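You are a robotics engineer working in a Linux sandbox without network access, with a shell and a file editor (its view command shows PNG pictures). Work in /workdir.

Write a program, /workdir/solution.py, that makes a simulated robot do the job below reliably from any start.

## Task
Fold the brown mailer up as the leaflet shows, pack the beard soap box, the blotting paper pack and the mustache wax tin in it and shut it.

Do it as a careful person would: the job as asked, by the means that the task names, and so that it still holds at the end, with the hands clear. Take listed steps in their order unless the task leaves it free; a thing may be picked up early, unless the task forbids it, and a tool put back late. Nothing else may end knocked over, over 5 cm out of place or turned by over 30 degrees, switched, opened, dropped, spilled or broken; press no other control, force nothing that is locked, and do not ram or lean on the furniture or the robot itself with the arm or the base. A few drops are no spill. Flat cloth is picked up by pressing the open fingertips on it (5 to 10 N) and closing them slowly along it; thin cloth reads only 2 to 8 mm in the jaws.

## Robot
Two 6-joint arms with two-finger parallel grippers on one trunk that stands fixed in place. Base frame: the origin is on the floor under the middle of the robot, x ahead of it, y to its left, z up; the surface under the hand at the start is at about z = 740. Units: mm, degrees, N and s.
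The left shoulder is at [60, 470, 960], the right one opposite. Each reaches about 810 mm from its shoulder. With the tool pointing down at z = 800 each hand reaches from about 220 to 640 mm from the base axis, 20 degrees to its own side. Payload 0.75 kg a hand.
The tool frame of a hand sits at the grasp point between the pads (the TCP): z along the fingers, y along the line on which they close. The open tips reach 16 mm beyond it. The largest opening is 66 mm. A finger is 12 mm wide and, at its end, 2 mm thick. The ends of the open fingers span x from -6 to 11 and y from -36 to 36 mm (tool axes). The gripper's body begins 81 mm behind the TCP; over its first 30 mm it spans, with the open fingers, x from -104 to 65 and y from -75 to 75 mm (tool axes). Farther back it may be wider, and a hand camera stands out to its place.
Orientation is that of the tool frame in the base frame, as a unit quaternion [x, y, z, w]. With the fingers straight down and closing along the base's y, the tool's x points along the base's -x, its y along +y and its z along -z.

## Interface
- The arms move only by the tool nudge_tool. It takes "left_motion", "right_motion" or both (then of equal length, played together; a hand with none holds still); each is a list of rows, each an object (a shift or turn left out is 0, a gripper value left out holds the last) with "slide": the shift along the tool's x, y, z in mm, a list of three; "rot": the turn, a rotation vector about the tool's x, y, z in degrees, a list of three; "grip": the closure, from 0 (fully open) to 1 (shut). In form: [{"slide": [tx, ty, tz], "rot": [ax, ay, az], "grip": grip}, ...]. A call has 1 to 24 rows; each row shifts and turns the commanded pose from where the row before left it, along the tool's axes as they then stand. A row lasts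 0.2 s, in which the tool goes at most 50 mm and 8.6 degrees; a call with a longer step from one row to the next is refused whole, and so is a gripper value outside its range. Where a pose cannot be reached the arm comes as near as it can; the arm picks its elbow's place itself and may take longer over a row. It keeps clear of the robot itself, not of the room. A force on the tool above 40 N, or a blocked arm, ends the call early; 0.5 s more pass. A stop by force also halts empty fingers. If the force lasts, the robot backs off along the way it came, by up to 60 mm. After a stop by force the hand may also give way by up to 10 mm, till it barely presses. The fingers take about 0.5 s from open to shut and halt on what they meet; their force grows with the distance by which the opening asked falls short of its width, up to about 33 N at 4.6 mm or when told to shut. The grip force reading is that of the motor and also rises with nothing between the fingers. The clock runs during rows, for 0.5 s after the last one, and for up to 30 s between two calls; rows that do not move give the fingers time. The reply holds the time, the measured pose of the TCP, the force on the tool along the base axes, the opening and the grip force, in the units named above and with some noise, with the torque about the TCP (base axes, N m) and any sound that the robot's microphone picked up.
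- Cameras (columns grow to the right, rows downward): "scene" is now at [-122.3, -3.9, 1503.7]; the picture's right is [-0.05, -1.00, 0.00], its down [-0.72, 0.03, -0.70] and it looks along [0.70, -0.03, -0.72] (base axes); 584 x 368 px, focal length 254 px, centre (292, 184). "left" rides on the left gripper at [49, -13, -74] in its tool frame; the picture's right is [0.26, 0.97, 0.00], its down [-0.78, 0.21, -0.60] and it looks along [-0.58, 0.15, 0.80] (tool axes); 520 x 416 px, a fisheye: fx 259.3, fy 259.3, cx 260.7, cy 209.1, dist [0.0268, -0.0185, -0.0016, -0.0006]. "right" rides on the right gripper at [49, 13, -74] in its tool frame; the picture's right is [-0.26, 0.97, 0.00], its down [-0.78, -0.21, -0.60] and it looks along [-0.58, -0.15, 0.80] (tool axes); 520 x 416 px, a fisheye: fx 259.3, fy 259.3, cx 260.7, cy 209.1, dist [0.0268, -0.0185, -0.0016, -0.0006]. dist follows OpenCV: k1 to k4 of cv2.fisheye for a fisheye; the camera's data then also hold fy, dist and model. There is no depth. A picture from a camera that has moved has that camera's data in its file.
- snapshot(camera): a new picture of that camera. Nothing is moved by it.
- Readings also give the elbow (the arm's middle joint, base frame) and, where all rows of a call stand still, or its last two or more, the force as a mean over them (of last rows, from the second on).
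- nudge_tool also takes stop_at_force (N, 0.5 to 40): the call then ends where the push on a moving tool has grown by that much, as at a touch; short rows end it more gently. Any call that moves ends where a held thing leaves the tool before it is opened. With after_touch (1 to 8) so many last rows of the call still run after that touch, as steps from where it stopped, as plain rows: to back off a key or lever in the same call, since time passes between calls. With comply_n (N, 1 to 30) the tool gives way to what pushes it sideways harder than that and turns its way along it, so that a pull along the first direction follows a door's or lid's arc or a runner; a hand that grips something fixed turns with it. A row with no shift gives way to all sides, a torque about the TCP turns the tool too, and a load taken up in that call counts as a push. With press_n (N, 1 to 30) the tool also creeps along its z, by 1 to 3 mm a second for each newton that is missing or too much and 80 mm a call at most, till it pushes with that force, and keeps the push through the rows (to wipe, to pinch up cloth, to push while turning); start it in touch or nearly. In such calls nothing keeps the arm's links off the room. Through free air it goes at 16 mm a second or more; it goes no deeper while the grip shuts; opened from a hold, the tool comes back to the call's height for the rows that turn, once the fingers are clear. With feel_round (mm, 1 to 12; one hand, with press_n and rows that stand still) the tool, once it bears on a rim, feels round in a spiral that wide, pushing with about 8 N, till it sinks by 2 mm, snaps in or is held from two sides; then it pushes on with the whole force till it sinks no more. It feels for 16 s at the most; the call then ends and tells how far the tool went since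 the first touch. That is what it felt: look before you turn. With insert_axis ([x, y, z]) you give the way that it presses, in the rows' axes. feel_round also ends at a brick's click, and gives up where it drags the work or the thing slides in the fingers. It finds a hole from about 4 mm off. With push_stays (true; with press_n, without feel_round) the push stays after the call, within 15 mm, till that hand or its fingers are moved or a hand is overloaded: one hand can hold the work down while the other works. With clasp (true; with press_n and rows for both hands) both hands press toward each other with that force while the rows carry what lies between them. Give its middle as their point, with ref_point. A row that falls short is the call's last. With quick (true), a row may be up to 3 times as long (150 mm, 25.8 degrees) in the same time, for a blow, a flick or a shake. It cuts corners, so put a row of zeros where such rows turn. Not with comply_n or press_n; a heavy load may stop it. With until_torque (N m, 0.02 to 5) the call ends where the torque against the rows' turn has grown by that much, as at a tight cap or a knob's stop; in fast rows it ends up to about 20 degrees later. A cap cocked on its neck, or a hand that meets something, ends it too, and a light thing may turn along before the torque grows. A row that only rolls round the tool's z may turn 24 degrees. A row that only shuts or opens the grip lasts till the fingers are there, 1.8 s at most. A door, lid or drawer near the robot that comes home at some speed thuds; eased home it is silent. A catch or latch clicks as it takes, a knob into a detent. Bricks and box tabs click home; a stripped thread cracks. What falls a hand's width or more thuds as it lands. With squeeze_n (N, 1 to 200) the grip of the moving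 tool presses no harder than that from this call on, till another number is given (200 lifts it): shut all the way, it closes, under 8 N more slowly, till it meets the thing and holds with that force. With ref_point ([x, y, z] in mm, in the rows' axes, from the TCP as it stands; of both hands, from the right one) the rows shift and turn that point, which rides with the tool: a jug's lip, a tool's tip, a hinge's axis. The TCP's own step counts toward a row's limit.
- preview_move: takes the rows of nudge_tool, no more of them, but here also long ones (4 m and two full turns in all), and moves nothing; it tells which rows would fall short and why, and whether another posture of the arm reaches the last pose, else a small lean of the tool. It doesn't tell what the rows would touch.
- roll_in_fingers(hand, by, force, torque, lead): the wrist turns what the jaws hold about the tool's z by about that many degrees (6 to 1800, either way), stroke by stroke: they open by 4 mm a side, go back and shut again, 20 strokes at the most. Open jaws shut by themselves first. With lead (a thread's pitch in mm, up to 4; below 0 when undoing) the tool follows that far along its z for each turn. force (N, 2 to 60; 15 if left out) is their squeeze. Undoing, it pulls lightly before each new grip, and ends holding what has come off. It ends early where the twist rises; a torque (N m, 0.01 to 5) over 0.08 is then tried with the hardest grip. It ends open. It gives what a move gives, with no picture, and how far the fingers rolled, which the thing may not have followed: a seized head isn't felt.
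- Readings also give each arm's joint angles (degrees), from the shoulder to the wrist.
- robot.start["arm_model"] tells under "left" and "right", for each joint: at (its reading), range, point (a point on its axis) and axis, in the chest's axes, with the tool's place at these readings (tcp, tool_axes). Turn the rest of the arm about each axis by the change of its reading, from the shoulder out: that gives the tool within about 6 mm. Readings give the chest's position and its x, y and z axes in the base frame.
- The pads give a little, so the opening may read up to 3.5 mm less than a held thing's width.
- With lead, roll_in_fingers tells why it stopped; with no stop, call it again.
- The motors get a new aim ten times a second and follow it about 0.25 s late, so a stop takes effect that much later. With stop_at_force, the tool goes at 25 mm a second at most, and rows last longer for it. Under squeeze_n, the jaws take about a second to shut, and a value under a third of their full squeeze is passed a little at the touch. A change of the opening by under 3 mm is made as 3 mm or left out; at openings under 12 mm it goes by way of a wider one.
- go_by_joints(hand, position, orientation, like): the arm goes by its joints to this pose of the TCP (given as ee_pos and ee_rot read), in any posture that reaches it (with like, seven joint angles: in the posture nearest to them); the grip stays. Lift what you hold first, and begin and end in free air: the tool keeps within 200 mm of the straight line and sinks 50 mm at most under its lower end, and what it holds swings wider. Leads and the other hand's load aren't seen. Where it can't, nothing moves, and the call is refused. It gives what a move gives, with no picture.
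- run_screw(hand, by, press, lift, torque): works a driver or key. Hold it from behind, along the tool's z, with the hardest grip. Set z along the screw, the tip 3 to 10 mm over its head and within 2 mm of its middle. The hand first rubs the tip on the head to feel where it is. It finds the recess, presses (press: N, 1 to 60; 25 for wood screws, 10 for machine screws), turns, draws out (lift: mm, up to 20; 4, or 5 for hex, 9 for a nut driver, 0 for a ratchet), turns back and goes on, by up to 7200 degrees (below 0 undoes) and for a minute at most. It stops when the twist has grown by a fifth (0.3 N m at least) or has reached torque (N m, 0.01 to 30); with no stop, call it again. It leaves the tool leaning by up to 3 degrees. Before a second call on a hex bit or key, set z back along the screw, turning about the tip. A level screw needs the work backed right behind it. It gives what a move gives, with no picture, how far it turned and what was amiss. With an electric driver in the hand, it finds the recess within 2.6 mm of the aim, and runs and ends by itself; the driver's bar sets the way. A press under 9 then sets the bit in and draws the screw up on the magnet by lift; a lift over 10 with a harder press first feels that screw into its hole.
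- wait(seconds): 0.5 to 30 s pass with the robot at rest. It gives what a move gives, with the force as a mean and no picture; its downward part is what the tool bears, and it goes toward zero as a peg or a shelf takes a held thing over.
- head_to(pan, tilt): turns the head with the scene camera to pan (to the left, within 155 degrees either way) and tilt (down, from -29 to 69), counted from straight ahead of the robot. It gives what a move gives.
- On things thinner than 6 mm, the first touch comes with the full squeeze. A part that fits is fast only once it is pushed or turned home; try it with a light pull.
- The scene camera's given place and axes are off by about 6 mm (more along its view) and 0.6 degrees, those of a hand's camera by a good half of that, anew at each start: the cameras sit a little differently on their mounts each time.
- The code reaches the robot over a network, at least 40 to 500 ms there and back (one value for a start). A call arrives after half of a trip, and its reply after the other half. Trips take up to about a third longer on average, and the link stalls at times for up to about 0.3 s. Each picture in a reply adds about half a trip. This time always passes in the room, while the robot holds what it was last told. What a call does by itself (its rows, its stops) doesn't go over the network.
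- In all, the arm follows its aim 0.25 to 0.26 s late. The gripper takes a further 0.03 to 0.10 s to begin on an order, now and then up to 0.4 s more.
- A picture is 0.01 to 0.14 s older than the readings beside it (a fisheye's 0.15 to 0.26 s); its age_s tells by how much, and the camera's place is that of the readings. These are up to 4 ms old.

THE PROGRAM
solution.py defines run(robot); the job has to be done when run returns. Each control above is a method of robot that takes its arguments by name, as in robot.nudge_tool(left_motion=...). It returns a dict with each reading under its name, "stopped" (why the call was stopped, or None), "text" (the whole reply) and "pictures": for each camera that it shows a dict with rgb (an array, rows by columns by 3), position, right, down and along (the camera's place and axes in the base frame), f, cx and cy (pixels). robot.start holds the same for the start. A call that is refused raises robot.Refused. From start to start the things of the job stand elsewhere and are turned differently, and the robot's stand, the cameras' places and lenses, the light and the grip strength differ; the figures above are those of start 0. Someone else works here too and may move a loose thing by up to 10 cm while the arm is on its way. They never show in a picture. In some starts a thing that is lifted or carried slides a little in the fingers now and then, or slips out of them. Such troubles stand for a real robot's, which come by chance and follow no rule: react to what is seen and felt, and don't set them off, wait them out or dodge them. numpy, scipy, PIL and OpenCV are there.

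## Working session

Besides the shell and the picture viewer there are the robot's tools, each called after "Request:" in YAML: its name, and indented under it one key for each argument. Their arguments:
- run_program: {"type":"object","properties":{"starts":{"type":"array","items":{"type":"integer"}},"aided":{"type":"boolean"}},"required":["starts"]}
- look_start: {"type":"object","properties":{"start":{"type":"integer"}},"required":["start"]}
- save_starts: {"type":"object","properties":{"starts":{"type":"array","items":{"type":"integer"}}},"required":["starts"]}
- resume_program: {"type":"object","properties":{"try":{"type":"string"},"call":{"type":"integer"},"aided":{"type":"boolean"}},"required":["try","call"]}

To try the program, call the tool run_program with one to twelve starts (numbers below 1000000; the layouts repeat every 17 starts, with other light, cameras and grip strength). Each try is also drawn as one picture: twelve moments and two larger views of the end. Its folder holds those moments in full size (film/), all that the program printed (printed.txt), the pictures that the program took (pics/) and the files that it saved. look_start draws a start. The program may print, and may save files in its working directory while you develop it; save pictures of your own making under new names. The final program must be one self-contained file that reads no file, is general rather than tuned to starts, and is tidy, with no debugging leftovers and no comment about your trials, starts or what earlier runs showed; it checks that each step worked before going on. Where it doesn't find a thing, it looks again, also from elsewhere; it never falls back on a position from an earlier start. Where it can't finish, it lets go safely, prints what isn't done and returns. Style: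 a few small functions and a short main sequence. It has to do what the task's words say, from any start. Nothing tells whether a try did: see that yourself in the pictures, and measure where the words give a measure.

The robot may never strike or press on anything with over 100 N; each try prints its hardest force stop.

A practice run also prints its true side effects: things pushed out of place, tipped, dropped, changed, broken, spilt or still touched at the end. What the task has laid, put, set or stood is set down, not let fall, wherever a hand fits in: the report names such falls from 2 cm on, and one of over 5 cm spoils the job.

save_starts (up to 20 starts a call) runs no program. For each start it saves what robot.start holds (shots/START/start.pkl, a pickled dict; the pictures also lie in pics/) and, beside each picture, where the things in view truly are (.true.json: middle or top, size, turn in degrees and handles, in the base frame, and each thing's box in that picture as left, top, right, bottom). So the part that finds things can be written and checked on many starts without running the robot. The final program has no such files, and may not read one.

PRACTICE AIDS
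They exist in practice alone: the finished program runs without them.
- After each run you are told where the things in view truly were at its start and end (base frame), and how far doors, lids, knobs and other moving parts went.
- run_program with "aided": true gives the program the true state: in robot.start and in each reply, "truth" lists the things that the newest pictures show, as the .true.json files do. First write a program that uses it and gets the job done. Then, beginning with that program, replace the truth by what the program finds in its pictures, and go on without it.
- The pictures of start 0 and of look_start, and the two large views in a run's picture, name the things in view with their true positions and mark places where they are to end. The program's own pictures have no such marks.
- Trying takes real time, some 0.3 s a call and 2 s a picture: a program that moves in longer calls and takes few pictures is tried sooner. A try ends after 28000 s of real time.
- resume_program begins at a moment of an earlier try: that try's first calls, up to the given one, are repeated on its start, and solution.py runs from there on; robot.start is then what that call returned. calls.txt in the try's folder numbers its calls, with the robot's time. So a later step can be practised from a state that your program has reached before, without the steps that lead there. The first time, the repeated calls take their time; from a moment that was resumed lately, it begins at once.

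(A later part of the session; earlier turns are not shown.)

Request:
run_program:
  starts: [102,103,104,105,106,107,108,109,110,111,112,113]
  aided: false

```text
start 102: the program ran to its end; ended at 1945 s after 1085 calls; force stops 0; side effects: none; picture: runs/064_start102/film.png
truly, at the start (base frame, mm): brown mailer middle [321.0, 63.0, 741.0], turned -73.0 degrees; beard soap box middle [294.0, 372.0, 750.0], turned -165.0 degrees; brown mailer inside top [324.0, 64.0, 743.0], turned -73.0 degrees; blotting paper pack middle [563.0, 300.0, 749.0], turned 128.0 degrees; mustache wax tin middle [278.0, -214.0, 749.0], turned -14.0 degrees; brown mailer right outer wall middle [358.0, -57.0, 741.0], turned to -0.0 degrees (shut 90.0, open 0.0); brown mailer right wall top middle [368.0, -90.0, 741.0], turned to 0.0 degrees (shut 90.0, open 0.0); brown mailer right front ear middle [272.0, -72.0, 741.0], turned to -0.0 degrees (shut 90.0, open 0.0); brown mailer right inner wall middle [378.0, -123.0, 741.0], turned to 0.0 degrees (shut 90.0, open 0.0); brown mailer right back ear middle [437.0, -21.0, 741.0], turned to 0.0 degrees (shut 90.0, open 0.0); brown mailer front wall middle [237.0, 37.0, 741.0], turned to 0.0 degrees (shut 90.0, open 0.0); brown mailer back wall middle [405.0, 89.0, 741.0], turned to -0.0 degrees (shut 90.0, open 0.0); brown mailer right lid wing middle [519.0, 14.0, 741.0], turned to 0.0 degrees (shut 90.0, open 0.0); brown mailer left back ear middle [369.0, 198.0, 741.0], turned to 0.0 degrees (shut 90.0, open 0.0); brown mailer left lid wing middle [457.0, 215.0, 741.0], turned to 0.0 degrees (shut 90.0, open 0.0); brown mailer left inner wall middle [263.0, 248.0, 741.0], turned to 0.0 degrees (shut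 90.0, open 0.0)
truly, at the end (base frame, mm): brown mailer left wall top middle [371.0, 104.0, 804.0], turned to 91.0 degrees (shut 90.0, open 0.0); brown mailer right wall top middle [367.0, -77.0, 805.0], turned to 90.3 degrees (shut 90.0, open 0.0); brown mailer left outer wall middle [371.0, 107.0, 773.0], turned to 89.6 degrees (shut 90.0, open 0.0); brown mailer left lid wing middle [372.0, 94.0, 779.0], turned to 93.3 degrees (shut 90.0, open 0.0); brown mailer left inner wall middle [371.0, 100.0, 773.0], turned to 88.3 degrees (shut 90.0, open 0.0); brown mailer right outer wall middle [367.0, -80.0, 773.0], turned to 89.6 degrees (shut 90.0, open 0.0); brown mailer right lid wing middle [368.0, -68.0, 779.0], turned to 92.0 degrees (shut 90.0, open 0.0); brown mailer right inner wall middle [367.0, -73.0, 773.0], turned to 89.1 degrees (shut 90.0, open 0.0); brown mailer lid middle [369.0, 14.0, 802.0], turned to 91.5 degrees (shut 90.0, open 0.0); brown mailer front wall middle [312.0, 15.0, 773.0], turned to 89.4 degrees (shut 90.0, open 0.0); brown mailer back wall middle [425.0, 12.0, 773.0], turned to 90.9 degrees (shut 90.0, open 0.0); leaflet middle [740.0, 121.0, 873.0], turned -90.0 degrees
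truly, parts that move: brown mailer right outer wall turns from 90 (shut) to 0 (open) degrees: -0 at the start, -0.1 to 90.4 on the way, 89.6 at the end; brown mailer right wall top turns from 90 (shut) to 0 (open) degrees: 0 at the start, 0 to 99.6 on the way, 90.3 at the end; brown mailer right front ear turns from 90 (shut) to 0 (open) degrees: -0 at the start, -67.4 to 155.6 on the way, 89.5 at the end; brown mailer right inner wall turns from 90 (shut) to 0 (open) degrees: 0 at the start, -0.1 to 110.5 on the way, 89.1 at the end; brown mailer right back ear turns from 90 (shut) to 0 (open) degrees: 0 at the start, -46.9 to 153 on the way, 89.5 at the end; brown mailer front wall turns from 90 (shut) to 0 (open) degrees: 0 at the start, 0 to 157.7 on the way, 89.4 at the end; brown mailer back wall turns from 90 (shut) to 0 (open) degrees: -0 at the start, -0 to 152.8 on the way, 90.9 at the end; brown mailer right lid wing turns from 90 (shut) to 0 (open) degrees: 0 at the start, -0.8 to 157.1 on the way, 92 at the end
The mailer is folded, packed and shut.

start 103: the program ran to its end; ended at 1813 s after 1083 calls; force stops 1, the hardest at 40 N; side effects: none; picture: runs/064_start103/film.png
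truly, at the start (base frame, mm): brown mailer middle [326.0, 64.0, 741.0], turned -79.0 degrees; beard soap box middle [432.0, 296.0, 750.0], turned -54.0 degrees; brown mailer inside top [330.0, 65.0, 743.0], turned -79.0 degrees; blotting paper pack middle [487.0, 422.0, 749.0], turned -43.0 degrees; mustache wax tin middle [432.0, -266.0, 749.0], turned 56.0 degrees; brown mailer right front ear middle [263.0, -65.0, 741.0], turned to -0.0 degrees (shut 90.0, open 0.0); brown mailer right outer wall middle [349.0, -59.0, 741.0], turned to -0.0 degrees (shut 90.0, open 0.0); brown mailer front wall middle [240.0, 48.0, 741.0], turned to 0.0 degrees (shut 90.0, open 0.0); brown mailer right wall top middle [356.0, -93.0, 741.0], turned to 0.0 degrees (shut 90.0, open 0.0); brown mailer left lid wing middle [477.0, 201.0, 741.0], turned to 0.0 degrees (shut 90.0, open 0.0); brown mailer right inner wall middle [363.0, -126.0, 741.0], turned to 0.0 degrees (shut 90.0, open 0.0); brown mailer left back ear middle [389.0, 193.0, 741.0], turned to 0.0 degrees (shut 90.0, open 0.0); brown mailer right back ear middle [433.0, -32.0, 741.0], turned to 0.0 degrees (shut 90.0, open 0.0); brown mailer left inner wall middle [289.0, 255.0, 741.0], turned to 0.0 degrees (shut 90.0, open 0.0); brown mailer left wall top middle [295.0, 221.0, 741.0], turned to 0.0 degrees (shut 90.0, open 0.0); brown mailer back wall middle [412.0, 81.0, 741.0], turned to -0.0 degrees (shut 90.0, open 0.0)
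truly, at the end (base frame, mm): brown mailer left wall top middle [368.0, 108.0, 805.0], turned to 88.5 degrees (shut 90.0, open 0.0); brown mailer right wall top middle [366.0, -72.0, 805.0], turned to 89.0 degrees (shut 90.0, open 0.0); brown mailer left outer wall middle [368.0, 111.0, 773.0], turned to 89.6 degrees (shut 90.0, open 0.0); brown mailer left lid wing middle [369.0, 99.0, 779.0], turned to 91.9 degrees (shut 90.0, open 0.0); brown mailer left inner wall middle [368.0, 104.0, 774.0], turned to 90.8 degrees (shut 90.0, open 0.0); brown mailer right outer wall middle [366.0, -76.0, 773.0], turned to 89.6 degrees (shut 90.0, open 0.0); brown mailer right lid wing middle [367.0, -63.0, 779.0], turned to 92.4 degrees (shut 90.0, open 0.0); brown mailer right inner wall middle [366.0, -69.0, 774.0], turned to 90.3 degrees (shut 90.0, open 0.0); brown mailer lid middle [367.0, 18.0, 802.0], turned to 91.5 degrees (shut 90.0, open 0.0); brown mailer front wall middle [310.0, 18.0, 773.0], turned to 89.3 degrees (shut 90.0, open 0.0)
truly, parts that move: brown mailer right front ear turns from 90 (shut) to 0 (open) degrees: -0 at the start, -68.9 to 154.7 on the way, 89.5 at the end; brown mailer right outer wall turns from 90 (shut) to 0 (open) degrees: -0 at the start, -0.1 to 90.4 on the way, 89.6 at the end; brown mailer front wall turns from 90 (shut) to 0 (open) degrees: 0 at the start, 0 to 158.2 on the way, 89.3 at the end; brown mailer right wall top turns from 90 (shut) to 0 (open) degrees: 0 at the start, 0 to 98.7 on the way, 89 at the end; brown mailer left lid wing turns from 90 (shut) to 0 (open) degrees: 0 at the start, -0.4 to 157.6 on the way, 91.9 at the end; brown mailer right inner wall turns from 90 (shut) to 0 (open) degrees: 0 at the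 start, -0.1 to 110.3 on the way, 90.3 at the end; brown mailer left back ear turns from 90 (shut) to 0 (open) degrees: 0 at the start, -67.7 to 151.6 on the way, 89.5 at the end; brown mailer right back ear turns from 90 (shut) to 0 (open) degrees: 0 at the start, -67.7 to 155.3 on the way, 89.5 at the end
lift the lid: a move was stopped: stopped in row 5 (right hand): the force on the tool passed its limit at 40 N (the readings are from after the stop); the commanded pose is now the measured one
The mailer is folded, packed and shut.

start 104: the program ran to its end; ended at 1706 s after 1066 calls; force stops 0; side effects: none; picture: runs/064_start104/film.png
truly, at the start (base frame, mm): brown mailer middle [304.0, 24.0, 741.0], turned -53.0 degrees; beard soap box middle [506.0, 433.0, 750.0], turned -14.0 degrees; brown mailer inside top [307.0, 26.0, 743.0], turned -53.0 degrees; blotting paper pack middle [417.0, 326.0, 749.0], turned 148.0 degrees; mustache wax tin middle [507.0, -234.0, 749.0], turned -134.0 degrees; brown mailer left lid wing middle [381.0, 213.0, 741.0], turned to 0.0 degrees (shut 90.0, open 0.0); brown mailer right front ear middle [303.0, -120.0, 741.0], turned to -0.0 degrees (shut 90.0, open 0.0); brown mailer front wall middle [234.0, -29.0, 741.0], turned to 0.0 degrees (shut 90.0, open 0.0); brown mailer left back ear middle [305.0, 168.0, 741.0], turned to 0.0 degrees (shut 90.0, open 0.0); brown mailer right outer wall middle [379.0, -76.0, 741.0], turned to -0.0 degrees (shut 90.0, open 0.0); brown mailer tuck flap middle [510.0, 178.0, 741.0], turned to -0.0 degrees (shut 90.0, open 0.0); brown mailer lid middle [444.0, 128.0, 741.0], turned to -0.0 degrees (shut 90.0, open 0.0); brown mailer right wall top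 middle [400.0, -104.0, 741.0], turned to 0.0 degrees (shut 90.0, open 0.0); brown mailer right inner wall middle [420.0, -132.0, 741.0], turned to 0.0 degrees (shut 90.0, open 0.0); brown mailer right back ear middle [442.0, -16.0, 741.0], turned to 0.0 degrees (shut 90.0, open 0.0); brown mailer back wall middle [375.0, 77.0, 741.0], turned to -0.0 degrees (shut 90.0, open 0.0)
truly, at the end (base frame, mm): brown mailer left wall top middle [366.0, 103.0, 804.0], turned to 92.9 degrees (shut 90.0, open 0.0); brown mailer right wall top middle [371.0, -78.0, 805.0], turned to 89.5 degrees (shut 90.0, open 0.0); brown mailer left outer wall middle [366.0, 106.0, 773.0], turned to 89.6 degrees (shut 90.0, open 0.0); brown mailer left lid wing middle [367.0, 93.0, 779.0], turned to 93.1 degrees (shut 90.0, open 0.0); brown mailer left inner wall middle [366.0, 99.0, 773.0], turned to 86.4 degrees (shut 90.0, open 0.0); brown mailer right outer wall middle [371.0, -81.0, 773.0], turned to 89.6 degrees (shut 90.0, open 0.0); brown mailer right lid wing middle [372.0, -68.0, 779.0], turned to 93.1 degrees (shut 90.0, open 0.0); brown mailer right inner wall middle [371.0, -74.0, 774.0], turned to 89.9 degrees (shut 90.0, open 0.0); brown mailer lid middle [369.0, 12.0, 802.0], turned to 91.5 degrees (shut 90.0, open 0.0); brown mailer front wall middle [311.0, 11.0, 773.0], turned to 89.3 degrees (shut 90.0, open 0.0); brown mailer back wall middle [424.0, 14.0, 773.0], turned to 90.9 degrees (shut 90.0, open 0.0); leaflet middle [718.0, 75.0, 873.0], turned -87.0 degrees
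truly, parts that move: brown mailer left lid wing turns from 90 (shut) to 0 (open) degrees: 0 at the start, -0.4 to 159.5 on the way, 93.1 at the end; brown mailer right front ear turns from 90 (shut) to 0 (open) degrees: -0 at the start, -70.9 to 160.6 on the way, 89.7 at the end; brown mailer front wall turns from 90 (shut) to 0 (open) degrees: 0 at the start, 0 to 158.8 on the way, 89.3 at the end; brown mailer left back ear turns from 90 (shut) to 0 (open) degrees: 0 at the start, -47 to 153.3 on the way, 89.5 at the end; brown mailer right outer wall turns from 90 (shut) to 0 (open) degrees: -0 at the start, -0.1 to 90.4 on the way, 89.6 at the end; brown mailer tuck flap turns from 90 (shut) to 0 (open) degrees: -0 at the start, -0.9 to 117 on the way, 88.1 at the end; brown mailer lid turns from 90 (shut) to 0 (open) degrees: -0 at the start, -4.1 to 91.5 on the way, 91.5 at the end; brown mailer right wall top turns from 90 (shut) to 0 (open) degrees: 0 at the start, 0 to 99.1 on the way, 89.5 at the end
The mailer is folded, packed and shut.

start 105: the program ran to its end; ended at 1829 s after 1116 calls; force stops 0; side effects: mustache wax tin was let fall 2 cm into its place; picture: runs/064_start105/film.png
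truly, at the start (base frame, mm): brown mailer middle [262.0, 170.0, 741.0], turned -58.0 degrees; beard soap box middle [298.0, 400.0, 750.0], turned 59.0 degrees; brown mailer inside top [265.0, 172.0, 743.0], turned -58.0 degrees; blotting paper pack middle [432.0, 460.0, 749.0], turned 112.0 degrees; mustache wax tin middle [362.0, -213.0, 749.0], turned -57.0 degrees; brown mailer right front ear middle [249.0, 26.0, 741.0], turned to -0.0 degrees (shut 90.0, open 0.0); brown mailer right wall top middle [346.0, 34.0, 741.0], turned to 0.0 degrees (shut 90.0, open 0.0); brown mailer right outer wall middle [328.0, 63.0, 741.0], turned to -0.0 degrees (shut 90.0, open 0.0); brown mailer right inner wall middle [364.0, 5.0, 741.0], turned to 0.0 degrees (shut 90.0, open 0.0); brown mailer right back ear middle [396.0, 118.0, 741.0], turned to 0.0 degrees (shut 90.0, open 0.0); brown mailer front wall middle [187.0, 123.0, 741.0], turned to 0.0 degrees (shut 90.0, open 0.0); brown mailer left lid wing middle [354.0, 351.0, 741.0], turned to 0.0 degrees (shut 90.0, open 0.0); brown mailer back wall middle [337.0, 216.0, 741.0], turned to -0.0 degrees (shut 90.0, open 0.0); brown mailer left back ear middle [274.0, 313.0, 741.0], turned to 0.0 degrees (shut 90.0, open 0.0); brown mailer right lid wing middle [466.0, 173.0, 741.0], turned to 0.0 degrees (shut 90.0, open 0.0); brown mailer lid middle [410.0, 262.0, 741.0], turned to -0.0 degrees (shut 90.0, open 0.0)
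truly, at the end (base frame, mm): brown mailer middle [356.0, 13.0, 741.0], turned -85.0 degrees; beard soap box middle [349.0, 65.0, 753.0], turned 7.0 degrees; brown mailer left lid wing middle [346.0, 94.0, 817.0], turned to 91.3 degrees (shut 90.0, open 0.0); brown mailer right lid wing middle [360.0, -67.0, 817.0], turned to 94.0 degrees (shut 90.0, open 0.0); brown mailer left wall top middle [349.0, 103.0, 805.0], turned to 89.9 degrees (shut 90.0, open 0.0); brown mailer right wall top middle [364.0, -77.0, 804.0], turned to 93.1 degrees (shut 90.0, open 0.0); brown mailer left outer wall middle [348.0, 106.0, 773.0], turned to 89.6 degrees (shut 90.0, open 0.0); brown mailer right outer wall middle [365.0, -80.0, 773.0], turned to 89.6 degrees (shut 90.0, open 0.0); brown mailer tuck flap middle [295.0, 8.0, 859.0], turned to 51.9 degrees (shut 90.0, open 0.0); brown mailer lid middle [366.0, 14.0, 836.0], turned to 54.1 degrees (shut 90.0, open 0.0); brown mailer front wall middle [301.0, 8.0, 773.0], turned to 90.9 degrees (shut 90.0, open 0.0); leaflet middle [707.0, 108.0, 873.0], turned -92.0 degrees
truly, parts that move: brown mailer right front ear turns from 90 (shut) to 0 (open) degrees: -0 at the start, -66.1 to 156.5 on the way, 89.5 at the end; brown mailer right wall top turns from 90 (shut) to 0 (open) degrees: 0 at the start, 0 to 99.3 on the way, 93.1 at the end; brown mailer right outer wall turns from 90 (shut) to 0 (open) degrees: -0 at the start, -0.1 to 90.4 on the way, 89.6 at the end; brown mailer right inner wall turns from 90 (shut) to 0 (open) degrees: 0 at the start, -0.1 to 110.6 on the way, 86.2 at the end; brown mailer right back ear turns from 90 (shut) to 0 (open) degrees: 0 at the start, -51.7 to 156.8 on the way, 89.5 at the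 end; brown mailer front wall turns from 90 (shut) to 0 (open) degrees: 0 at the start, 0 to 157.3 on the way, 90.9 at the end; brown mailer left lid wing turns from 90 (shut) to 0 (open) degrees: 0 at the start, -0.1 to 156.8 on the way, 91.3 at the end; brown mailer back wall turns from 90 (shut) to 0 (open) degrees: -0 at the start, -0 to 154.2 on the way, 91.2 at the end
Stopped (could not shut the lid). Not done: shut it

start 106: the program ran to its end; ended at 2232 s after 1241 calls; force stops 0; side effects: none; picture: runs/064_start106/film.png
truly, at the start (base frame, mm): brown mailer middle [298.0, 93.0, 741.0], turned -116.0 degrees; beard soap box middle [472.0, 318.0, 750.0], turned 56.0 degrees; brown mailer inside top [301.0, 91.0, 743.0], turned -116.0 degrees; blotting paper pack middle [363.0, 453.0, 749.0], turned 28.0 degrees; mustache wax tin middle [289.0, -332.0, 749.0], turned 94.0 degrees; brown mailer left inner wall middle [384.0, 267.0, 741.0], turned to 0.0 degrees (shut 90.0, open 0.0); brown mailer right back ear middle [324.0, -49.0, 741.0], turned to 0.0 degrees (shut 90.0, open 0.0); brown mailer right outer wall middle [242.0, -19.0, 741.0], turned to -0.0 degrees (shut 90.0, open 0.0); brown mailer right wall top middle [227.0, -50.0, 741.0], turned to 0.0 degrees (shut 90.0, open 0.0); brown mailer left wall top middle [368.0, 236.0, 741.0], turned to 0.0 degrees (shut 90.0, open 0.0); brown mailer right inner wall middle [211.0, -81.0, 741.0], turned to 0.0 degrees (shut 90.0, open 0.0); brown mailer left outer wall middle [353.0, 205.0, 741.0], turned to -0.0 degrees (shut 90.0, open 0.0); brown mailer right lid wing middle [408.0, -79.0, 741.0], turned to 0.0 degrees (shut 90.0, open 0.0); brown mailer back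 wall middle [377.0, 54.0, 741.0], turned to -0.0 degrees (shut 90.0, open 0.0); brown mailer right front ear middle [169.0, 28.0, 741.0], turned to -0.0 degrees (shut 90.0, open 0.0); brown mailer left back ear middle [426.0, 157.0, 741.0], turned to 0.0 degrees (shut 90.0, open 0.0)
truly, at the end (base frame, mm): brown mailer right wall top middle [366.0, -83.0, 805.0], turned to 90.3 degrees (shut 90.0, open 0.0); brown mailer left wall top middle [364.0, 97.0, 805.0], turned to 89.1 degrees (shut 90.0, open 0.0); brown mailer right outer wall middle [366.0, -87.0, 773.0], turned to 89.6 degrees (shut 90.0, open 0.0); brown mailer right lid wing middle [367.0, -74.0, 779.0], turned to 91.7 degrees (shut 90.0, open 0.0); brown mailer right inner wall middle [366.0, -79.0, 773.0], turned to 89.0 degrees (shut 90.0, open 0.0); brown mailer left outer wall middle [364.0, 101.0, 773.0], turned to 89.6 degrees (shut 90.0, open 0.0); brown mailer left lid wing middle [366.0, 88.0, 779.0], turned to 91.9 degrees (shut 90.0, open 0.0); brown mailer left inner wall middle [364.0, 93.0, 774.0], turned to 90.2 degrees (shut 90.0, open 0.0); brown mailer lid middle [366.0, 7.0, 802.0], turned to 91.5 degrees (shut 90.0, open 0.0); brown mailer front wall middle [308.0, 6.0, 773.0], turned to 89.4 degrees (shut 90.0, open 0.0); brown mailer back wall middle [421.0, 7.0, 773.0], turned to 90.9 degrees (shut 90.0, open 0.0)
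truly, parts that move: brown mailer left inner wall turns from 90 (shut) to 0 (open) degrees: 0 at the start, -0.1 to 110.3 on the way, 90.2 at the end; brown mailer right back ear turns from 90 (shut) to 0 (open) degrees: 0 at the start, -60 to 153.2 on the way, 89.5 at the end; brown mailer right outer wall turns from 90 (shut) to 0 (open) degrees: -0 at the start, -0.1 to 90.4 on the way, 89.6 at the end; brown mailer right wall top turns from 90 (shut) to 0 (open) degrees: 0 at the start, 0 to 98.4 on the way, 90.3 at the end; brown mailer left wall top turns from 90 (shut) to 0 (open) degrees: 0 at the start, 0 to 99.1 on the way, 89.1 at the end; brown mailer right inner wall turns from 90 (shut) to 0 (open) degrees: 0 at the start, -0.1 to 105 on the way, 89 at the end; brown mailer left outer wall turns from 90 (shut) to 0 (open) degrees: -0 at the start, -0 to 90.4 on the way, 89.6 at the end; brown mailer right lid wing turns from 90 (shut) to 0 (open) degrees: 0 at the start, 0 to 157.4 on the way, 91.7 at the end
The mailer is folded, packed and shut.

start 107: the program ran to its end; ended at 1804 s after 1121 calls; force stops 0; side effects: none; picture: runs/064_start107/film.png
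truly, at the start (base frame, mm): brown mailer middle [286.0, -6.0, 741.0], turned -73.0 degrees; beard soap box middle [555.0, 398.0, 750.0], turned 2.0 degrees; brown mailer inside top [290.0, -5.0, 743.0], turned -73.0 degrees; blotting paper pack middle [320.0, 297.0, 749.0], turned 103.0 degrees; mustache wax tin middle [311.0, -330.0, 749.0], turned -166.0 degrees; brown mailer right back ear middle [403.0, -90.0, 741.0], turned to 0.0 degrees (shut 90.0, open 0.0); brown mailer right wall top middle [333.0, -159.0, 741.0], turned to 0.0 degrees (shut 90.0, open 0.0); brown mailer right outer wall middle [323.0, -125.0, 741.0], turned to -0.0 degrees (shut 90.0, open 0.0); brown mailer right inner wall middle [343.0, -192.0, 741.0], turned to 0.0 degrees (shut 90.0, open 0.0); brown mailer right lid wing middle [484.0, -55.0, 741.0], turned to 0.0 degrees (shut 90.0, open 0.0); brown mailer back wall middle [370.0, 20.0, 741.0], turned to -0.0 degrees (shut 90.0, open 0.0); brown mailer right front ear middle [237.0, -141.0, 741.0], turned to -0.0 degrees (shut 90.0, open 0.0); brown mailer lid middle [453.0, 45.0, 741.0], turned to -0.0 degrees (shut 90.0, open 0.0); brown mailer left back ear middle [335.0, 129.0, 741.0], turned to 0.0 degrees (shut 90.0, open 0.0); brown mailer left lid wing middle [423.0, 146.0, 741.0], turned to 0.0 degrees (shut 90.0, open 0.0); brown mailer front wall middle [202.0, -32.0, 741.0], turned to 0.0 degrees (shut 90.0, open 0.0)
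truly, at the end (base frame, mm): brown mailer left wall top middle [364.0, 103.0, 804.0], turned to 92.8 degrees (shut 90.0, open 0.0); brown mailer right wall top middle [368.0, -77.0, 804.0], turned to 91.4 degrees (shut 90.0, open 0.0); brown mailer left outer wall middle [364.0, 107.0, 773.0], turned to 89.6 degrees (shut 90.0, open 0.0); brown mailer right outer wall middle [368.0, -80.0, 773.0], turned to 89.6 degrees (shut 90.0, open 0.0); brown mailer left lid wing middle [365.0, 93.0, 779.0], turned to 94.9 degrees (shut 90.0, open 0.0); brown mailer right lid wing middle [369.0, -68.0, 779.0], turned to 92.5 degrees (shut 90.0, open 0.0); brown mailer left inner wall middle [364.0, 100.0, 773.0], turned to 86.5 degrees (shut 90.0, open 0.0); brown mailer right inner wall middle [368.0, -73.0, 773.0], turned to 88.0 degrees (shut 90.0, open 0.0); brown mailer lid middle [366.0, 13.0, 802.0], turned to 91.5 degrees (shut 90.0, open 0.0); brown mailer front wall middle [309.0, 12.0, 773.0], turned to 89.3 degrees (shut 90.0, open 0.0); brown mailer back wall middle [422.0, 14.0, 773.0], turned to 90.9 degrees (shut 90.0, open 0.0); leaflet middle [720.0, 104.0, 873.0], turned -86.0 degrees
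truly, parts that move: brown mailer right back ear turns from 90 (shut) to 0 (open) degrees: 0 at the start, -57.5 to 153.2 on the way, 89.5 at the end; brown mailer right wall top turns from 90 (shut) to 0 (open) degrees: 0 at the start, 0 to 98.4 on the way, 91.4 at the end; brown mailer right outer wall turns from 90 (shut) to 0 (open) degrees: -0 at the start, -0.1 to 90.4 on the way, 89.6 at the end; brown mailer right inner wall turns from 90 (shut) to 0 (open) degrees: 0 at the start, -0.1 to 111.3 on the way, 88 at the end; brown mailer right lid wing turns from 90 (shut) to 0 (open) degrees: 0 at the start, 0 to 158.7 on the way, 92.5 at the end; brown mailer back wall turns from 90 (shut) to 0 (open) degrees: -0 at the start, -0 to 156.2 on the way, 90.9 at the end; brown mailer right front ear turns from 90 (shut) to 0 (open) degrees: -0 at the start, -65.2 to 156 on the way, 89.5 at the end; brown mailer lid turns from 90 (shut) to 0 (open) degrees: -0 at the start, -7 to 91.5 on the way, 91.5 at the end
The mailer is folded, packed and shut.

start 108: the program ran to its end; ended at 1777 s after 1053 calls; force stops 0; side effects: none; picture: runs/064_start108/film.png
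truly, at the start (base frame, mm): brown mailer middle [310.0, 95.0, 741.0], turned -105.0 degrees; beard soap box middle [475.0, 303.0, 750.0], turned 72.0 degrees; brown mailer inside top [314.0, 94.0, 743.0], turned -105.0 degrees; blotting paper pack middle [359.0, 413.0, 749.0], turned 150.0 degrees; mustache wax tin middle [437.0, -261.0, 749.0], turned -22.0 degrees; brown mailer right back ear middle [363.0, -39.0, 741.0], turned to 0.0 degrees (shut 90.0, open 0.0); brown mailer right outer wall middle [277.0, -26.0, 741.0], turned to -0.0 degrees (shut 90.0, open 0.0); brown mailer right wall top middle [268.0, -59.0, 741.0], turned to 0.0 degrees (shut 90.0, open 0.0); brown mailer right lid wing middle [451.0, -53.0, 741.0], turned to 0.0 degrees (shut 90.0, open 0.0); brown mailer right inner wall middle [259.0, -92.0, 741.0], turned to 0.0 degrees (shut 90.0, open 0.0); brown mailer left inner wall middle [362.0, 282.0, 741.0], turned to 0.0 degrees (shut 90.0, open 0.0); brown mailer back wall middle [395.0, 71.0, 741.0], turned to -0.0 degrees (shut 90.0, open 0.0); brown mailer left wall top middle [353.0, 249.0, 741.0], turned to 0.0 degrees (shut 90.0, open 0.0); brown mailer lid middle [478.0, 48.0, 741.0], turned to -0.0 degrees (shut 90.0, open 0.0); brown mailer left outer wall middle [343.0, 215.0, 741.0], turned to -0.0 degrees (shut 90.0, open 0.0); brown mailer right front ear middle [196.0, 7.0, 741.0], turned to -0.0 degrees (shut 90.0, open 0.0)
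truly, at the end (base frame, mm): brown mailer left wall top middle [364.0, 112.0, 805.0], turned to 88.5 degrees (shut 90.0, open 0.0); brown mailer right wall top middle [362.0, -68.0, 804.0], turned to 90.5 degrees (shut 90.0, open 0.0); brown mailer left outer wall middle [364.0, 116.0, 773.0], turned to 89.6 degrees (shut 90.0, open 0.0); brown mailer left lid wing middle [365.0, 104.0, 779.0], turned to 90.9 degrees (shut 90.0, open 0.0); brown mailer left inner wall middle [364.0, 109.0, 774.0], turned to 90.9 degrees (shut 90.0, open 0.0); brown mailer right outer wall middle [362.0, -71.0, 773.0], turned to 89.6 degrees (shut 90.0, open 0.0); brown mailer right lid wing middle [363.0, -58.0, 779.0], turned to 93.4 degrees (shut 90.0, open 0.0); brown mailer right inner wall middle [362.0, -64.0, 773.0], turned to 88.8 degrees (shut 90.0, open 0.0); brown mailer lid middle [364.0, 22.0, 802.0], turned to 91.5 degrees (shut 90.0, open 0.0); brown mailer front wall middle [306.0, 23.0, 773.0], turned to 89.4 degrees (shut 90.0, open 0.0); brown mailer back wall middle [419.0, 21.0, 773.0], turned to 90.9 degrees (shut 90.0, open 0.0); leaflet middle [731.0, -69.0, 873.0], turned -104.0 degrees
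truly, parts that move: brown mailer right back ear turns from 90 (shut) to 0 (open) degrees: 0 at the start, -67.9 to 156.6 on the way, 89.5 at the end; brown mailer right outer wall turns from 90 (shut) to 0 (open) degrees: -0 at the start, -0.1 to 90.4 on the way, 89.6 at the end; brown mailer right wall top turns from 90 (shut) to 0 (open) degrees: 0 at the start, 0 to 98.6 on the way, 90.5 at the end; brown mailer right lid wing turns from 90 (shut) to 0 (open) degrees: 0 at the start, 0 to 159.8 on the way, 93.4 at the end; brown mailer right inner wall turns from 90 (shut) to 0 (open) degrees: 0 at the start, -0.1 to 110.5 on the way, 88.8 at the end; brown mailer left inner wall turns from 90 (shut) to 0 (open) degrees: 0 at the start, -0.6 to 110.8 on the way, 90.9 at the end; brown mailer back wall turns from 90 (shut) to 0 (open) degrees: -0 at the start, -0 to 159.2 on the way, 90.9 at the end; brown mailer left wall top turns from 90 (shut) to 0 (open) degrees: 0 at the start, 0 to 98.5 on the way, 88.5 at the end
The mailer is folded, packed and shut.

start 109: the program ran to its end; ended at 1687 s after 1034 calls; force stops 0; side effects: none; picture: runs/064_start109/film.png
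truly, at the start (base frame, mm): brown mailer middle [288.0, 36.0, 741.0], turned -81.0 degrees; beard soap box middle [250.0, 337.0, 750.0], turned 38.0 degrees; brown mailer inside top [292.0, 36.0, 743.0], turned -81.0 degrees; blotting paper pack middle [454.0, 296.0, 749.0], turned -96.0 degrees; mustache wax tin middle [487.0, -277.0, 749.0], turned 139.0 degrees; brown mailer right outer wall middle [309.0, -88.0, 741.0], turned to -0.0 degrees (shut 90.0, open 0.0); brown mailer right wall top middle [315.0, -122.0, 741.0], turned to 0.0 degrees (shut 90.0, open 0.0); brown mailer right inner wall middle [320.0, -156.0, 741.0], turned to 0.0 degrees (shut 90.0, open 0.0); brown mailer right back ear middle [393.0, -63.0, 741.0], turned to 0.0 degrees (shut 90.0, open 0.0); brown mailer left inner wall middle [256.0, 227.0, 741.0], turned to 0.0 degrees (shut 90.0, open 0.0); brown mailer left back ear middle [355.0, 163.0, 741.0], turned to 0.0 degrees (shut 90.0, open 0.0); brown mailer left lid wing middle [443.0, 168.0, 741.0], turned to 0.0 degrees (shut 90.0, open 0.0); brown mailer left wall top middle [262.0, 193.0, 741.0], turned to 0.0 degrees (shut 90.0, open 0.0); brown mailer right front ear middle [222.0, -92.0, 741.0], turned to -0.0 degrees (shut 90.0, open 0.0); brown mailer left outer wall middle [268.0, 159.0, 741.0], turned to -0.0 degrees (shut 90.0, open 0.0); brown mailer right lid wing middle [478.0, -39.0, 741.0], turned to 0.0 degrees (shut 90.0, open 0.0)
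truly, at the end (base frame, mm): brown mailer left wall top middle [374.0, 114.0, 805.0], turned to 89.1 degrees (shut 90.0, open 0.0); brown mailer right wall top middle [369.0, -66.0, 804.0], turned to 91.4 degrees (shut 90.0, open 0.0); brown mailer left outer wall middle [375.0, 117.0, 773.0], turned to 89.6 degrees (shut 90.0, open 0.0); brown mailer left lid wing middle [375.0, 105.0, 779.0], turned to 91.9 degrees (shut 90.0, open 0.0); brown mailer left inner wall middle [374.0, 110.0, 774.0], turned to 90.2 degrees (shut 90.0, open 0.0); brown mailer right outer wall middle [369.0, -70.0, 773.0], turned to 89.6 degrees (shut 90.0, open 0.0); brown mailer right lid wing middle [371.0, -57.0, 779.0], turned to 93.1 degrees (shut 90.0, open 0.0); brown mailer right inner wall middle [370.0, -63.0, 773.0], turned to 87.9 degrees (shut 90.0, open 0.0); brown mailer lid middle [373.0, 24.0, 802.0], turned to 91.5 degrees (shut 90.0, open 0.0); brown mailer front wall middle [315.0, 25.0, 773.0], turned to 89.4 degrees (shut 90.0, open 0.0); brown mailer back wall middle [428.0, 22.0, 773.0], turned to 90.9 degrees (shut 90.0, open 0.0)
truly, parts that move: brown mailer right outer wall turns from 90 (shut) to 0 (open) degrees: -0 at the start, -0.1 to 90.4 on the way, 89.6 at the end; brown mailer right wall top turns from 90 (shut) to 0 (open) degrees: 0 at the start, 0 to 99.2 on the way, 91.4 at the end; brown mailer right inner wall turns from 90 (shut) to 0 (open) degrees: 0 at the start, -0.1 to 110.1 on the way, 87.9 at the end; brown mailer right back ear turns from 90 (shut) to 0 (open) degrees: 0 at the start, -63 to 156 on the way, 89.5 at the end; brown mailer left inner wall turns from 90 (shut) to 0 (open) degrees: 0 at the start, -0.1 to 109.8 on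 the way, 90.2 at the end; brown mailer left back ear turns from 90 (shut) to 0 (open) degrees: 0 at the start, -63 to 152.7 on the way, 89.5 at the end; brown mailer left lid wing turns from 90 (shut) to 0 (open) degrees: 0 at the start, -0.2 to 157.5 on the way, 91.9 at the end; brown mailer left wall top turns from 90 (shut) to 0 (open) degrees: 0 at the start, 0 to 99.2 on the way, 89.1 at the end
The mailer is folded, packed and shut.

start 110: the program ran to its end; ended at 1755 s after 1124 calls; force stops 0; side effects: mustache wax tin was let fall 2 cm into its place; picture: runs/064_start110/film.png
truly, at the start (base frame, mm): brown mailer middle [354.0, 10.0, 741.0], turned -61.0 degrees; beard soap box middle [413.0, 421.0, 750.0], turned -25.0 degrees; brown mailer inside top [357.0, 12.0, 743.0], turned -61.0 degrees; blotting paper pack middle [633.0, 280.0, 749.0], turned -71.0 degrees; mustache wax tin middle [338.0, -268.0, 749.0], turned -46.0 degrees; brown mailer right front ear middle [334.0, -132.0, 741.0], turned to -0.0 degrees (shut 90.0, open 0.0); brown mailer right outer wall middle [415.0, -99.0, 741.0], turned to -0.0 degrees (shut 90.0, open 0.0); brown mailer front wall middle [277.0, -32.0, 741.0], turned to 0.0 degrees (shut 90.0, open 0.0); brown mailer right wall top middle [431.0, -130.0, 741.0], turned to 0.0 degrees (shut 90.0, open 0.0); brown mailer right inner wall middle [448.0, -160.0, 741.0], turned to 0.0 degrees (shut 90.0, open 0.0); brown mailer right back ear middle [486.0, -48.0, 741.0], turned to 0.0 degrees (shut 90.0, open 0.0); brown mailer back wall middle [431.0, 53.0, 741.0], turned to -0.0 degrees (shut 90.0, open 0.0); brown mailer left wall top middle [276.0, 150.0, 741.0], turned to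 0.0 degrees (shut 90.0, open 0.0); brown mailer left front ear middle [222.0, 69.0, 741.0], turned to -0.0 degrees (shut 90.0, open 0.0); brown mailer left outer wall middle [293.0, 120.0, 741.0], turned to -0.0 degrees (shut 90.0, open 0.0); brown mailer left inner wall middle [260.0, 180.0, 741.0], turned to 0.0 degrees (shut 90.0, open 0.0)
truly, at the end (base frame, mm): brown mailer right wall top middle [371.0, -78.0, 805.0], turned to 89.2 degrees (shut 90.0, open 0.0); brown mailer left wall top middle [376.0, 102.0, 804.0], turned to 92.8 degrees (shut 90.0, open 0.0); brown mailer right outer wall middle [371.0, -82.0, 773.0], turned to 89.6 degrees (shut 90.0, open 0.0); brown mailer right lid wing middle [372.0, -69.0, 779.0], turned to 92.2 degrees (shut 90.0, open 0.0); brown mailer left outer wall middle [376.0, 105.0, 773.0], turned to 89.6 degrees (shut 90.0, open 0.0); brown mailer right inner wall middle [371.0, -75.0, 774.0], turned to 90.1 degrees (shut 90.0, open 0.0); brown mailer left lid wing middle [377.0, 93.0, 779.0], turned to 92.3 degrees (shut 90.0, open 0.0); brown mailer left inner wall middle [376.0, 98.0, 773.0], turned to 86.5 degrees (shut 90.0, open 0.0); brown mailer lid middle [374.0, 12.0, 802.0], turned to 91.5 degrees (shut 90.0, open 0.0); brown mailer front wall middle [317.0, 13.0, 773.0], turned to 89.4 degrees (shut 90.0, open 0.0); brown mailer back wall middle [429.0, 10.0, 773.0], turned to 90.9 degrees (shut 90.0, open 0.0)
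truly, parts that move: brown mailer right front ear turns from 90 (shut) to 0 (open) degrees: -0 at the start, -69 to 156.7 on the way, 89.5 at the end; brown mailer right outer wall turns from 90 (shut) to 0 (open) degrees: -0 at the start, -0.1 to 90.4 on the way, 89.6 at the end; brown mailer front wall turns from 90 (shut) to 0 (open) degrees: 0 at the start, 0 to 158.2 on the way, 89.4 at the end; brown mailer right wall top turns from 90 (shut) to 0 (open) degrees: 0 at the start, 0 to 99.5 on the way, 89.2 at the end; brown mailer right inner wall turns from 90 (shut) to 0 (open) degrees: 0 at the start, -0.1 to 110.2 on the way, 90.1 at the end; brown mailer right back ear turns from 90 (shut) to 0 (open) degrees: 0 at the start, -44.8 to 154.3 on the way, 89.5 at the end; brown mailer back wall turns from 90 (shut) to 0 (open) degrees: -0 at the start, -0 to 152.2 on the way, 90.9 at the end; brown mailer left wall top turns from 90 (shut) to 0 (open) degrees: 0 at the start, 0 to 98.9 on the way, 92.8 at the end
pack the blotting paper pack: the blotting paper pack is not in the fingers
The mailer is folded, packed and shut.

start 111: the program ran to its end; ended at 1717 s after 1052 calls; force stops 0; side effects: none; picture: runs/064_start111/film.png
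truly, at the start (base frame, mm): brown mailer middle [267.0, 46.0, 741.0], turned -89.0 degrees; beard soap box middle [276.0, 392.0, 750.0], turned 68.0 degrees; brown mailer inside top [271.0, 46.0, 743.0], turned -89.0 degrees; blotting paper pack middle [404.0, 303.0, 749.0], turned -137.0 degrees; mustache wax tin middle [432.0, -285.0, 749.0], turned -171.0 degrees; brown mailer right outer wall middle [270.0, -79.0, 741.0], turned to -0.0 degrees (shut 90.0, open 0.0); brown mailer right back ear middle [357.0, -67.0, 741.0], turned to 0.0 degrees (shut 90.0, open 0.0); brown mailer back wall middle [355.0, 48.0, 741.0], turned to -0.0 degrees (shut 90.0, open 0.0); brown mailer right wall top middle [271.0, -114.0, 741.0], turned to 0.0 degrees (shut 90.0, open 0.0); brown mailer right front ear middle [183.0, -71.0, 741.0], turned to -0.0 degrees (shut 90.0, open 0.0); brown mailer front wall middle [179.0, 44.0, 741.0], turned to -0.0 degrees (shut 90.0, open 0.0); brown mailer right inner wall middle [272.0, -148.0, 741.0], turned to 0.0 degrees (shut 90.0, open 0.0); brown mailer right lid wing middle [444.0, -55.0, 741.0], turned to 0.0 degrees (shut 90.0, open 0.0); brown mailer lid middle [442.0, 50.0, 741.0], turned to -0.0 degrees (shut 90.0, open 0.0); brown mailer left back ear middle [351.0, 163.0, 741.0], turned to 0.0 degrees (shut 90.0, open 0.0); brown mailer left outer wall middle [264.0, 171.0, 741.0], turned to -0.0 degrees (shut 90.0, open 0.0)
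truly, at the end (base frame, mm): brown mailer left wall top middle [367.0, 107.0, 805.0], turned to 88.7 degrees (shut 90.0, open 0.0); brown mailer right wall top middle [365.0, -74.0, 804.0], turned to 90.6 degrees (shut 90.0, open 0.0); brown mailer left outer wall middle [367.0, 110.0, 773.0], turned to 89.6 degrees (shut 90.0, open 0.0); brown mailer left lid wing middle [368.0, 97.0, 779.0], turned to 92.8 degrees (shut 90.0, open 0.0); brown mailer left inner wall middle [367.0, 103.0, 774.0], turned to 90.6 degrees (shut 90.0, open 0.0); brown mailer right outer wall middle [365.0, -77.0, 773.0], turned to 89.6 degrees (shut 90.0, open 0.0); brown mailer right lid wing middle [366.0, -65.0, 779.0], turned to 91.4 degrees (shut 90.0, open 0.0); brown mailer right inner wall middle [365.0, -70.0, 773.0], turned to 88.8 degrees (shut 90.0, open 0.0); brown mailer lid middle [367.0, 16.0, 802.0], turned to 91.5 degrees (shut 90.0, open 0.0); brown mailer front wall middle [309.0, 17.0, 773.0], turned to 89.3 degrees (shut 90.0, open 0.0)
truly, parts that move: brown mailer right outer wall turns from 90 (shut) to 0 (open) degrees: -0 at the start, -0.1 to 90.4 on the way, 89.6 at the end; brown mailer right back ear turns from 90 (shut) to 0 (open) degrees: 0 at the start, -49.7 to 149.5 on the way, 89.5 at the end; brown mailer back wall turns from 90 (shut) to 0 (open) degrees: -0 at the start, -0 to 153.9 on the way, 90.9 at the end; brown mailer right wall top turns from 90 (shut) to 0 (open) degrees: 0 at the start, 0 to 98.5 on the way, 90.6 at the end; brown mailer right front ear turns from 90 (shut) to 0 (open) degrees: -0 at the start, -67.3 to 144.7 on the way, 89.5 at the end; brown mailer front wall turns from 90 (shut) to 0 (open) degrees: -0 at the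 start, -0 to 157.7 on the way, 89.3 at the end; brown mailer right inner wall turns from 90 (shut) to 0 (open) degrees: 0 at the start, -0.1 to 107.4 on the way, 88.8 at the end; brown mailer right lid wing turns from 90 (shut) to 0 (open) degrees: 0 at the start, 0 to 157 on the way, 91.4 at the end
The mailer is folded, packed and shut.

start 112: the program ran to its end; ended at 1757 s after 1067 calls; force stops 0; side effects: none; picture: runs/064_start112/film.png
truly, at the start (base frame, mm): brown mailer middle [353.0, 145.0, 741.0], turned -125.0 degrees; beard soap box middle [329.0, 353.0, 750.0], turned 88.0 degrees; brown mailer inside top [356.0, 143.0, 743.0], turned -125.0 degrees; blotting paper pack middle [505.0, 416.0, 749.0], turned 64.0 degrees; mustache wax tin middle [425.0, -329.0, 749.0], turned 79.0 degrees; brown mailer right wall top middle [262.0, 13.0, 741.0], turned to 0.0 degrees (shut 90.0, open 0.0); brown mailer right outer wall middle [282.0, 42.0, 741.0], turned to -0.0 degrees (shut 90.0, open 0.0); brown mailer right inner wall middle [243.0, -15.0, 741.0], turned to 0.0 degrees (shut 90.0, open 0.0); brown mailer right back ear middle [359.0, 1.0, 741.0], turned to 0.0 degrees (shut 90.0, open 0.0); brown mailer right front ear middle [217.0, 99.0, 741.0], turned to -0.0 degrees (shut 90.0, open 0.0); brown mailer right lid wing middle [437.0, -41.0, 741.0], turned to 0.0 degrees (shut 90.0, open 0.0); brown mailer back wall middle [426.0, 95.0, 741.0], turned to -0.0 degrees (shut 90.0, open 0.0); brown mailer front wall middle [281.0, 195.0, 741.0], turned to 0.0 degrees (shut 90.0, open 0.0); brown mailer lid middle [497.0, 46.0, 741.0], turned to -0.0 degrees (shut 90.0, open 0.0); brown mailer left front ear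 middle [347.0, 289.0, 741.0], turned to -0.0 degrees (shut 90.0, open 0.0); brown mailer left inner wall middle [463.0, 305.0, 741.0], turned to 0.0 degrees (shut 90.0, open 0.0)
truly, at the end (base frame, mm): brown mailer right wall top middle [372.0, -82.0, 804.0], turned to 93.5 degrees (shut 90.0, open 0.0); brown mailer left wall top middle [374.0, 98.0, 804.0], turned to 91.8 degrees (shut 90.0, open 0.0); brown mailer right outer wall middle [372.0, -85.0, 773.0], turned to 89.6 degrees (shut 90.0, open 0.0); brown mailer left outer wall middle [374.0, 102.0, 773.0], turned to 89.6 degrees (shut 90.0, open 0.0); brown mailer right lid wing middle [373.0, -73.0, 779.0], turned to 92.8 degrees (shut 90.0, open 0.0); brown mailer left lid wing middle [375.0, 89.0, 779.0], turned to 92.9 degrees (shut 90.0, open 0.0); brown mailer right inner wall middle [372.0, -78.0, 773.0], turned to 85.9 degrees (shut 90.0, open 0.0); brown mailer left inner wall middle [374.0, 95.0, 773.0], turned to 87.6 degrees (shut 90.0, open 0.0); brown mailer lid middle [374.0, 8.0, 802.0], turned to 91.5 degrees (shut 90.0, open 0.0); brown mailer front wall middle [316.0, 9.0, 773.0], turned to 89.4 degrees (shut 90.0, open 0.0); brown mailer back wall middle [429.0, 7.0, 773.0], turned to 90.9 degrees (shut 90.0, open 0.0)
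truly, parts that move: brown mailer right wall top turns from 90 (shut) to 0 (open) degrees: 0 at the start, 0 to 99 on the way, 93.5 at the end; brown mailer right outer wall turns from 90 (shut) to 0 (open) degrees: -0 at the start, -0.1 to 90.4 on the way, 89.6 at the end; brown mailer right inner wall turns from 90 (shut) to 0 (open) degrees: 0 at the start, -0.1 to 111.1 on the way, 85.9 at the end; brown mailer right back ear turns from 90 (shut) to 0 (open) degrees: 0 at the start, -65.3 to 156.1 on the way, 89.5 at the end; brown mailer right front ear turns from 90 (shut) to 0 (open) degrees: -0 at the start, -67 to 157.8 on the way, 89.5 at the end; brown mailer right lid wing turns from 90 (shut) to 0 (open) degrees: 0 at the start, 0 to 158.9 on the way, 92.8 at the end; brown mailer back wall turns from 90 (shut) to 0 (open) degrees: -0 at the start, -0 to 158.4 on the way, 90.9 at the end; brown mailer front wall turns from 90 (shut) to 0 (open) degrees: 0 at the start, 0 to 157.6 on the way, 89.4 at the end
The mailer is folded, packed and shut.

start 113: the program ran to its end; ended at 1711 s after 1075 calls; force stops 0; side effects: none; picture: runs/064_start113/film.png
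truly, at the start (base frame, mm): brown mailer middle [357.0, 73.0, 741.0], turned -57.0 degrees; beard soap box middle [381.0, 342.0, 750.0], turned -110.0 degrees; brown mailer inside top [360.0, 75.0, 743.0], turned -57.0 degrees; blotting paper pack middle [634.0, 308.0, 749.0], turned 26.0 degrees; mustache wax tin middle [282.0, -375.0, 749.0], turned -97.0 degrees; brown mailer right front ear middle [348.0, -71.0, 741.0], turned to -0.0 degrees (shut 90.0, open 0.0); brown mailer right outer wall middle [425.0, -31.0, 741.0], turned to -0.0 degrees (shut 90.0, open 0.0); brown mailer right wall top middle [445.0, -61.0, 741.0], turned to 0.0 degrees (shut 90.0, open 0.0); brown mailer right inner wall middle [464.0, -89.0, 741.0], turned to 0.0 degrees (shut 90.0, open 0.0); brown mailer front wall middle [283.0, 25.0, 741.0], turned to 0.0 degrees (shut 90.0, open 0.0); brown mailer right back ear middle [492.0, 25.0, 741.0], turned to 0.0 degrees (shut 90.0, open 0.0); brown mailer left lid wing middle [445.0, 257.0, 741.0], turned to 0.0 degrees (shut 90.0, open 0.0); brown mailer back wall middle [430.0, 121.0, 741.0], turned to -0.0 degrees (shut 90.0, open 0.0); brown mailer left front ear middle [221.0, 121.0, 741.0], turned to -0.0 degrees (shut 90.0, open 0.0); brown mailer left back ear middle [366.0, 217.0, 741.0], turned to 0.0 degrees (shut 90.0, open 0.0); brown mailer left outer wall middle [288.0, 177.0, 741.0], turned to -0.0 degrees (shut 90.0, open 0.0)
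truly, at the end (base frame, mm): brown mailer right wall top middle [366.0, -82.0, 805.0], turned to 90.2 degrees (shut 90.0, open 0.0); brown mailer left wall top middle [369.0, 98.0, 804.0], turned to 91.2 degrees (shut 90.0, open 0.0); brown mailer right outer wall middle [366.0, -86.0, 773.0], turned to 89.6 degrees (shut 90.0, open 0.0); brown mailer right lid wing middle [367.0, -73.0, 779.0], turned to 92.3 degrees (shut 90.0, open 0.0); brown mailer right inner wall middle [366.0, -79.0, 773.0], turned to 89.1 degrees (shut 90.0, open 0.0); brown mailer left outer wall middle [369.0, 101.0, 773.0], turned to 89.6 degrees (shut 90.0, open 0.0); brown mailer left lid wing middle [370.0, 88.0, 779.0], turned to 94.4 degrees (shut 90.0, open 0.0); brown mailer left inner wall middle [369.0, 94.0, 773.0], turned to 88.1 degrees (shut 90.0, open 0.0); brown mailer lid middle [368.0, 8.0, 802.0], turned to 91.5 degrees (shut 90.0, open 0.0); brown mailer front wall middle [311.0, 9.0, 773.0], turned to 89.3 degrees (shut 90.0, open 0.0); brown mailer back wall middle [424.0, 7.0, 773.0], turned to 90.9 degrees (shut 90.0, open 0.0)
truly, parts that move: brown mailer right front ear turns from 90 (shut) to 0 (open) degrees: -0 at the start, -52.1 to 151.5 on the way, 89.5 at the end; brown mailer right outer wall turns from 90 (shut) to 0 (open) degrees: -0 at the start, -0.1 to 90.4 on the way, 89.6 at the end; brown mailer right wall top turns from 90 (shut) to 0 (open) degrees: 0 at the start, 0 to 98.6 on the way, 90.2 at the end; brown mailer right inner wall turns from 90 (shut) to 0 (open) degrees: 0 at the start, -0.1 to 107.1 on the way, 89.1 at the end; brown mailer front wall turns from 90 (shut) to 0 (open) degrees: 0 at the start, 0 to 153.1 on the way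, 89.3 at the end; brown mailer right back ear turns from 90 (shut) to 0 (open) degrees: 0 at the start, -47.8 to 153.5 on the way, 89.5 at the end; brown mailer left lid wing turns from 90 (shut) to 0 (open) degrees: 0 at the start, -0.2 to 161.9 on the way, 94.4 at the end; brown mailer back wall turns from 90 (shut) to 0 (open) degrees: -0 at the start, -0 to 153 on the way, 90.9 at the end
The mailer is folded, packed and shut.
```

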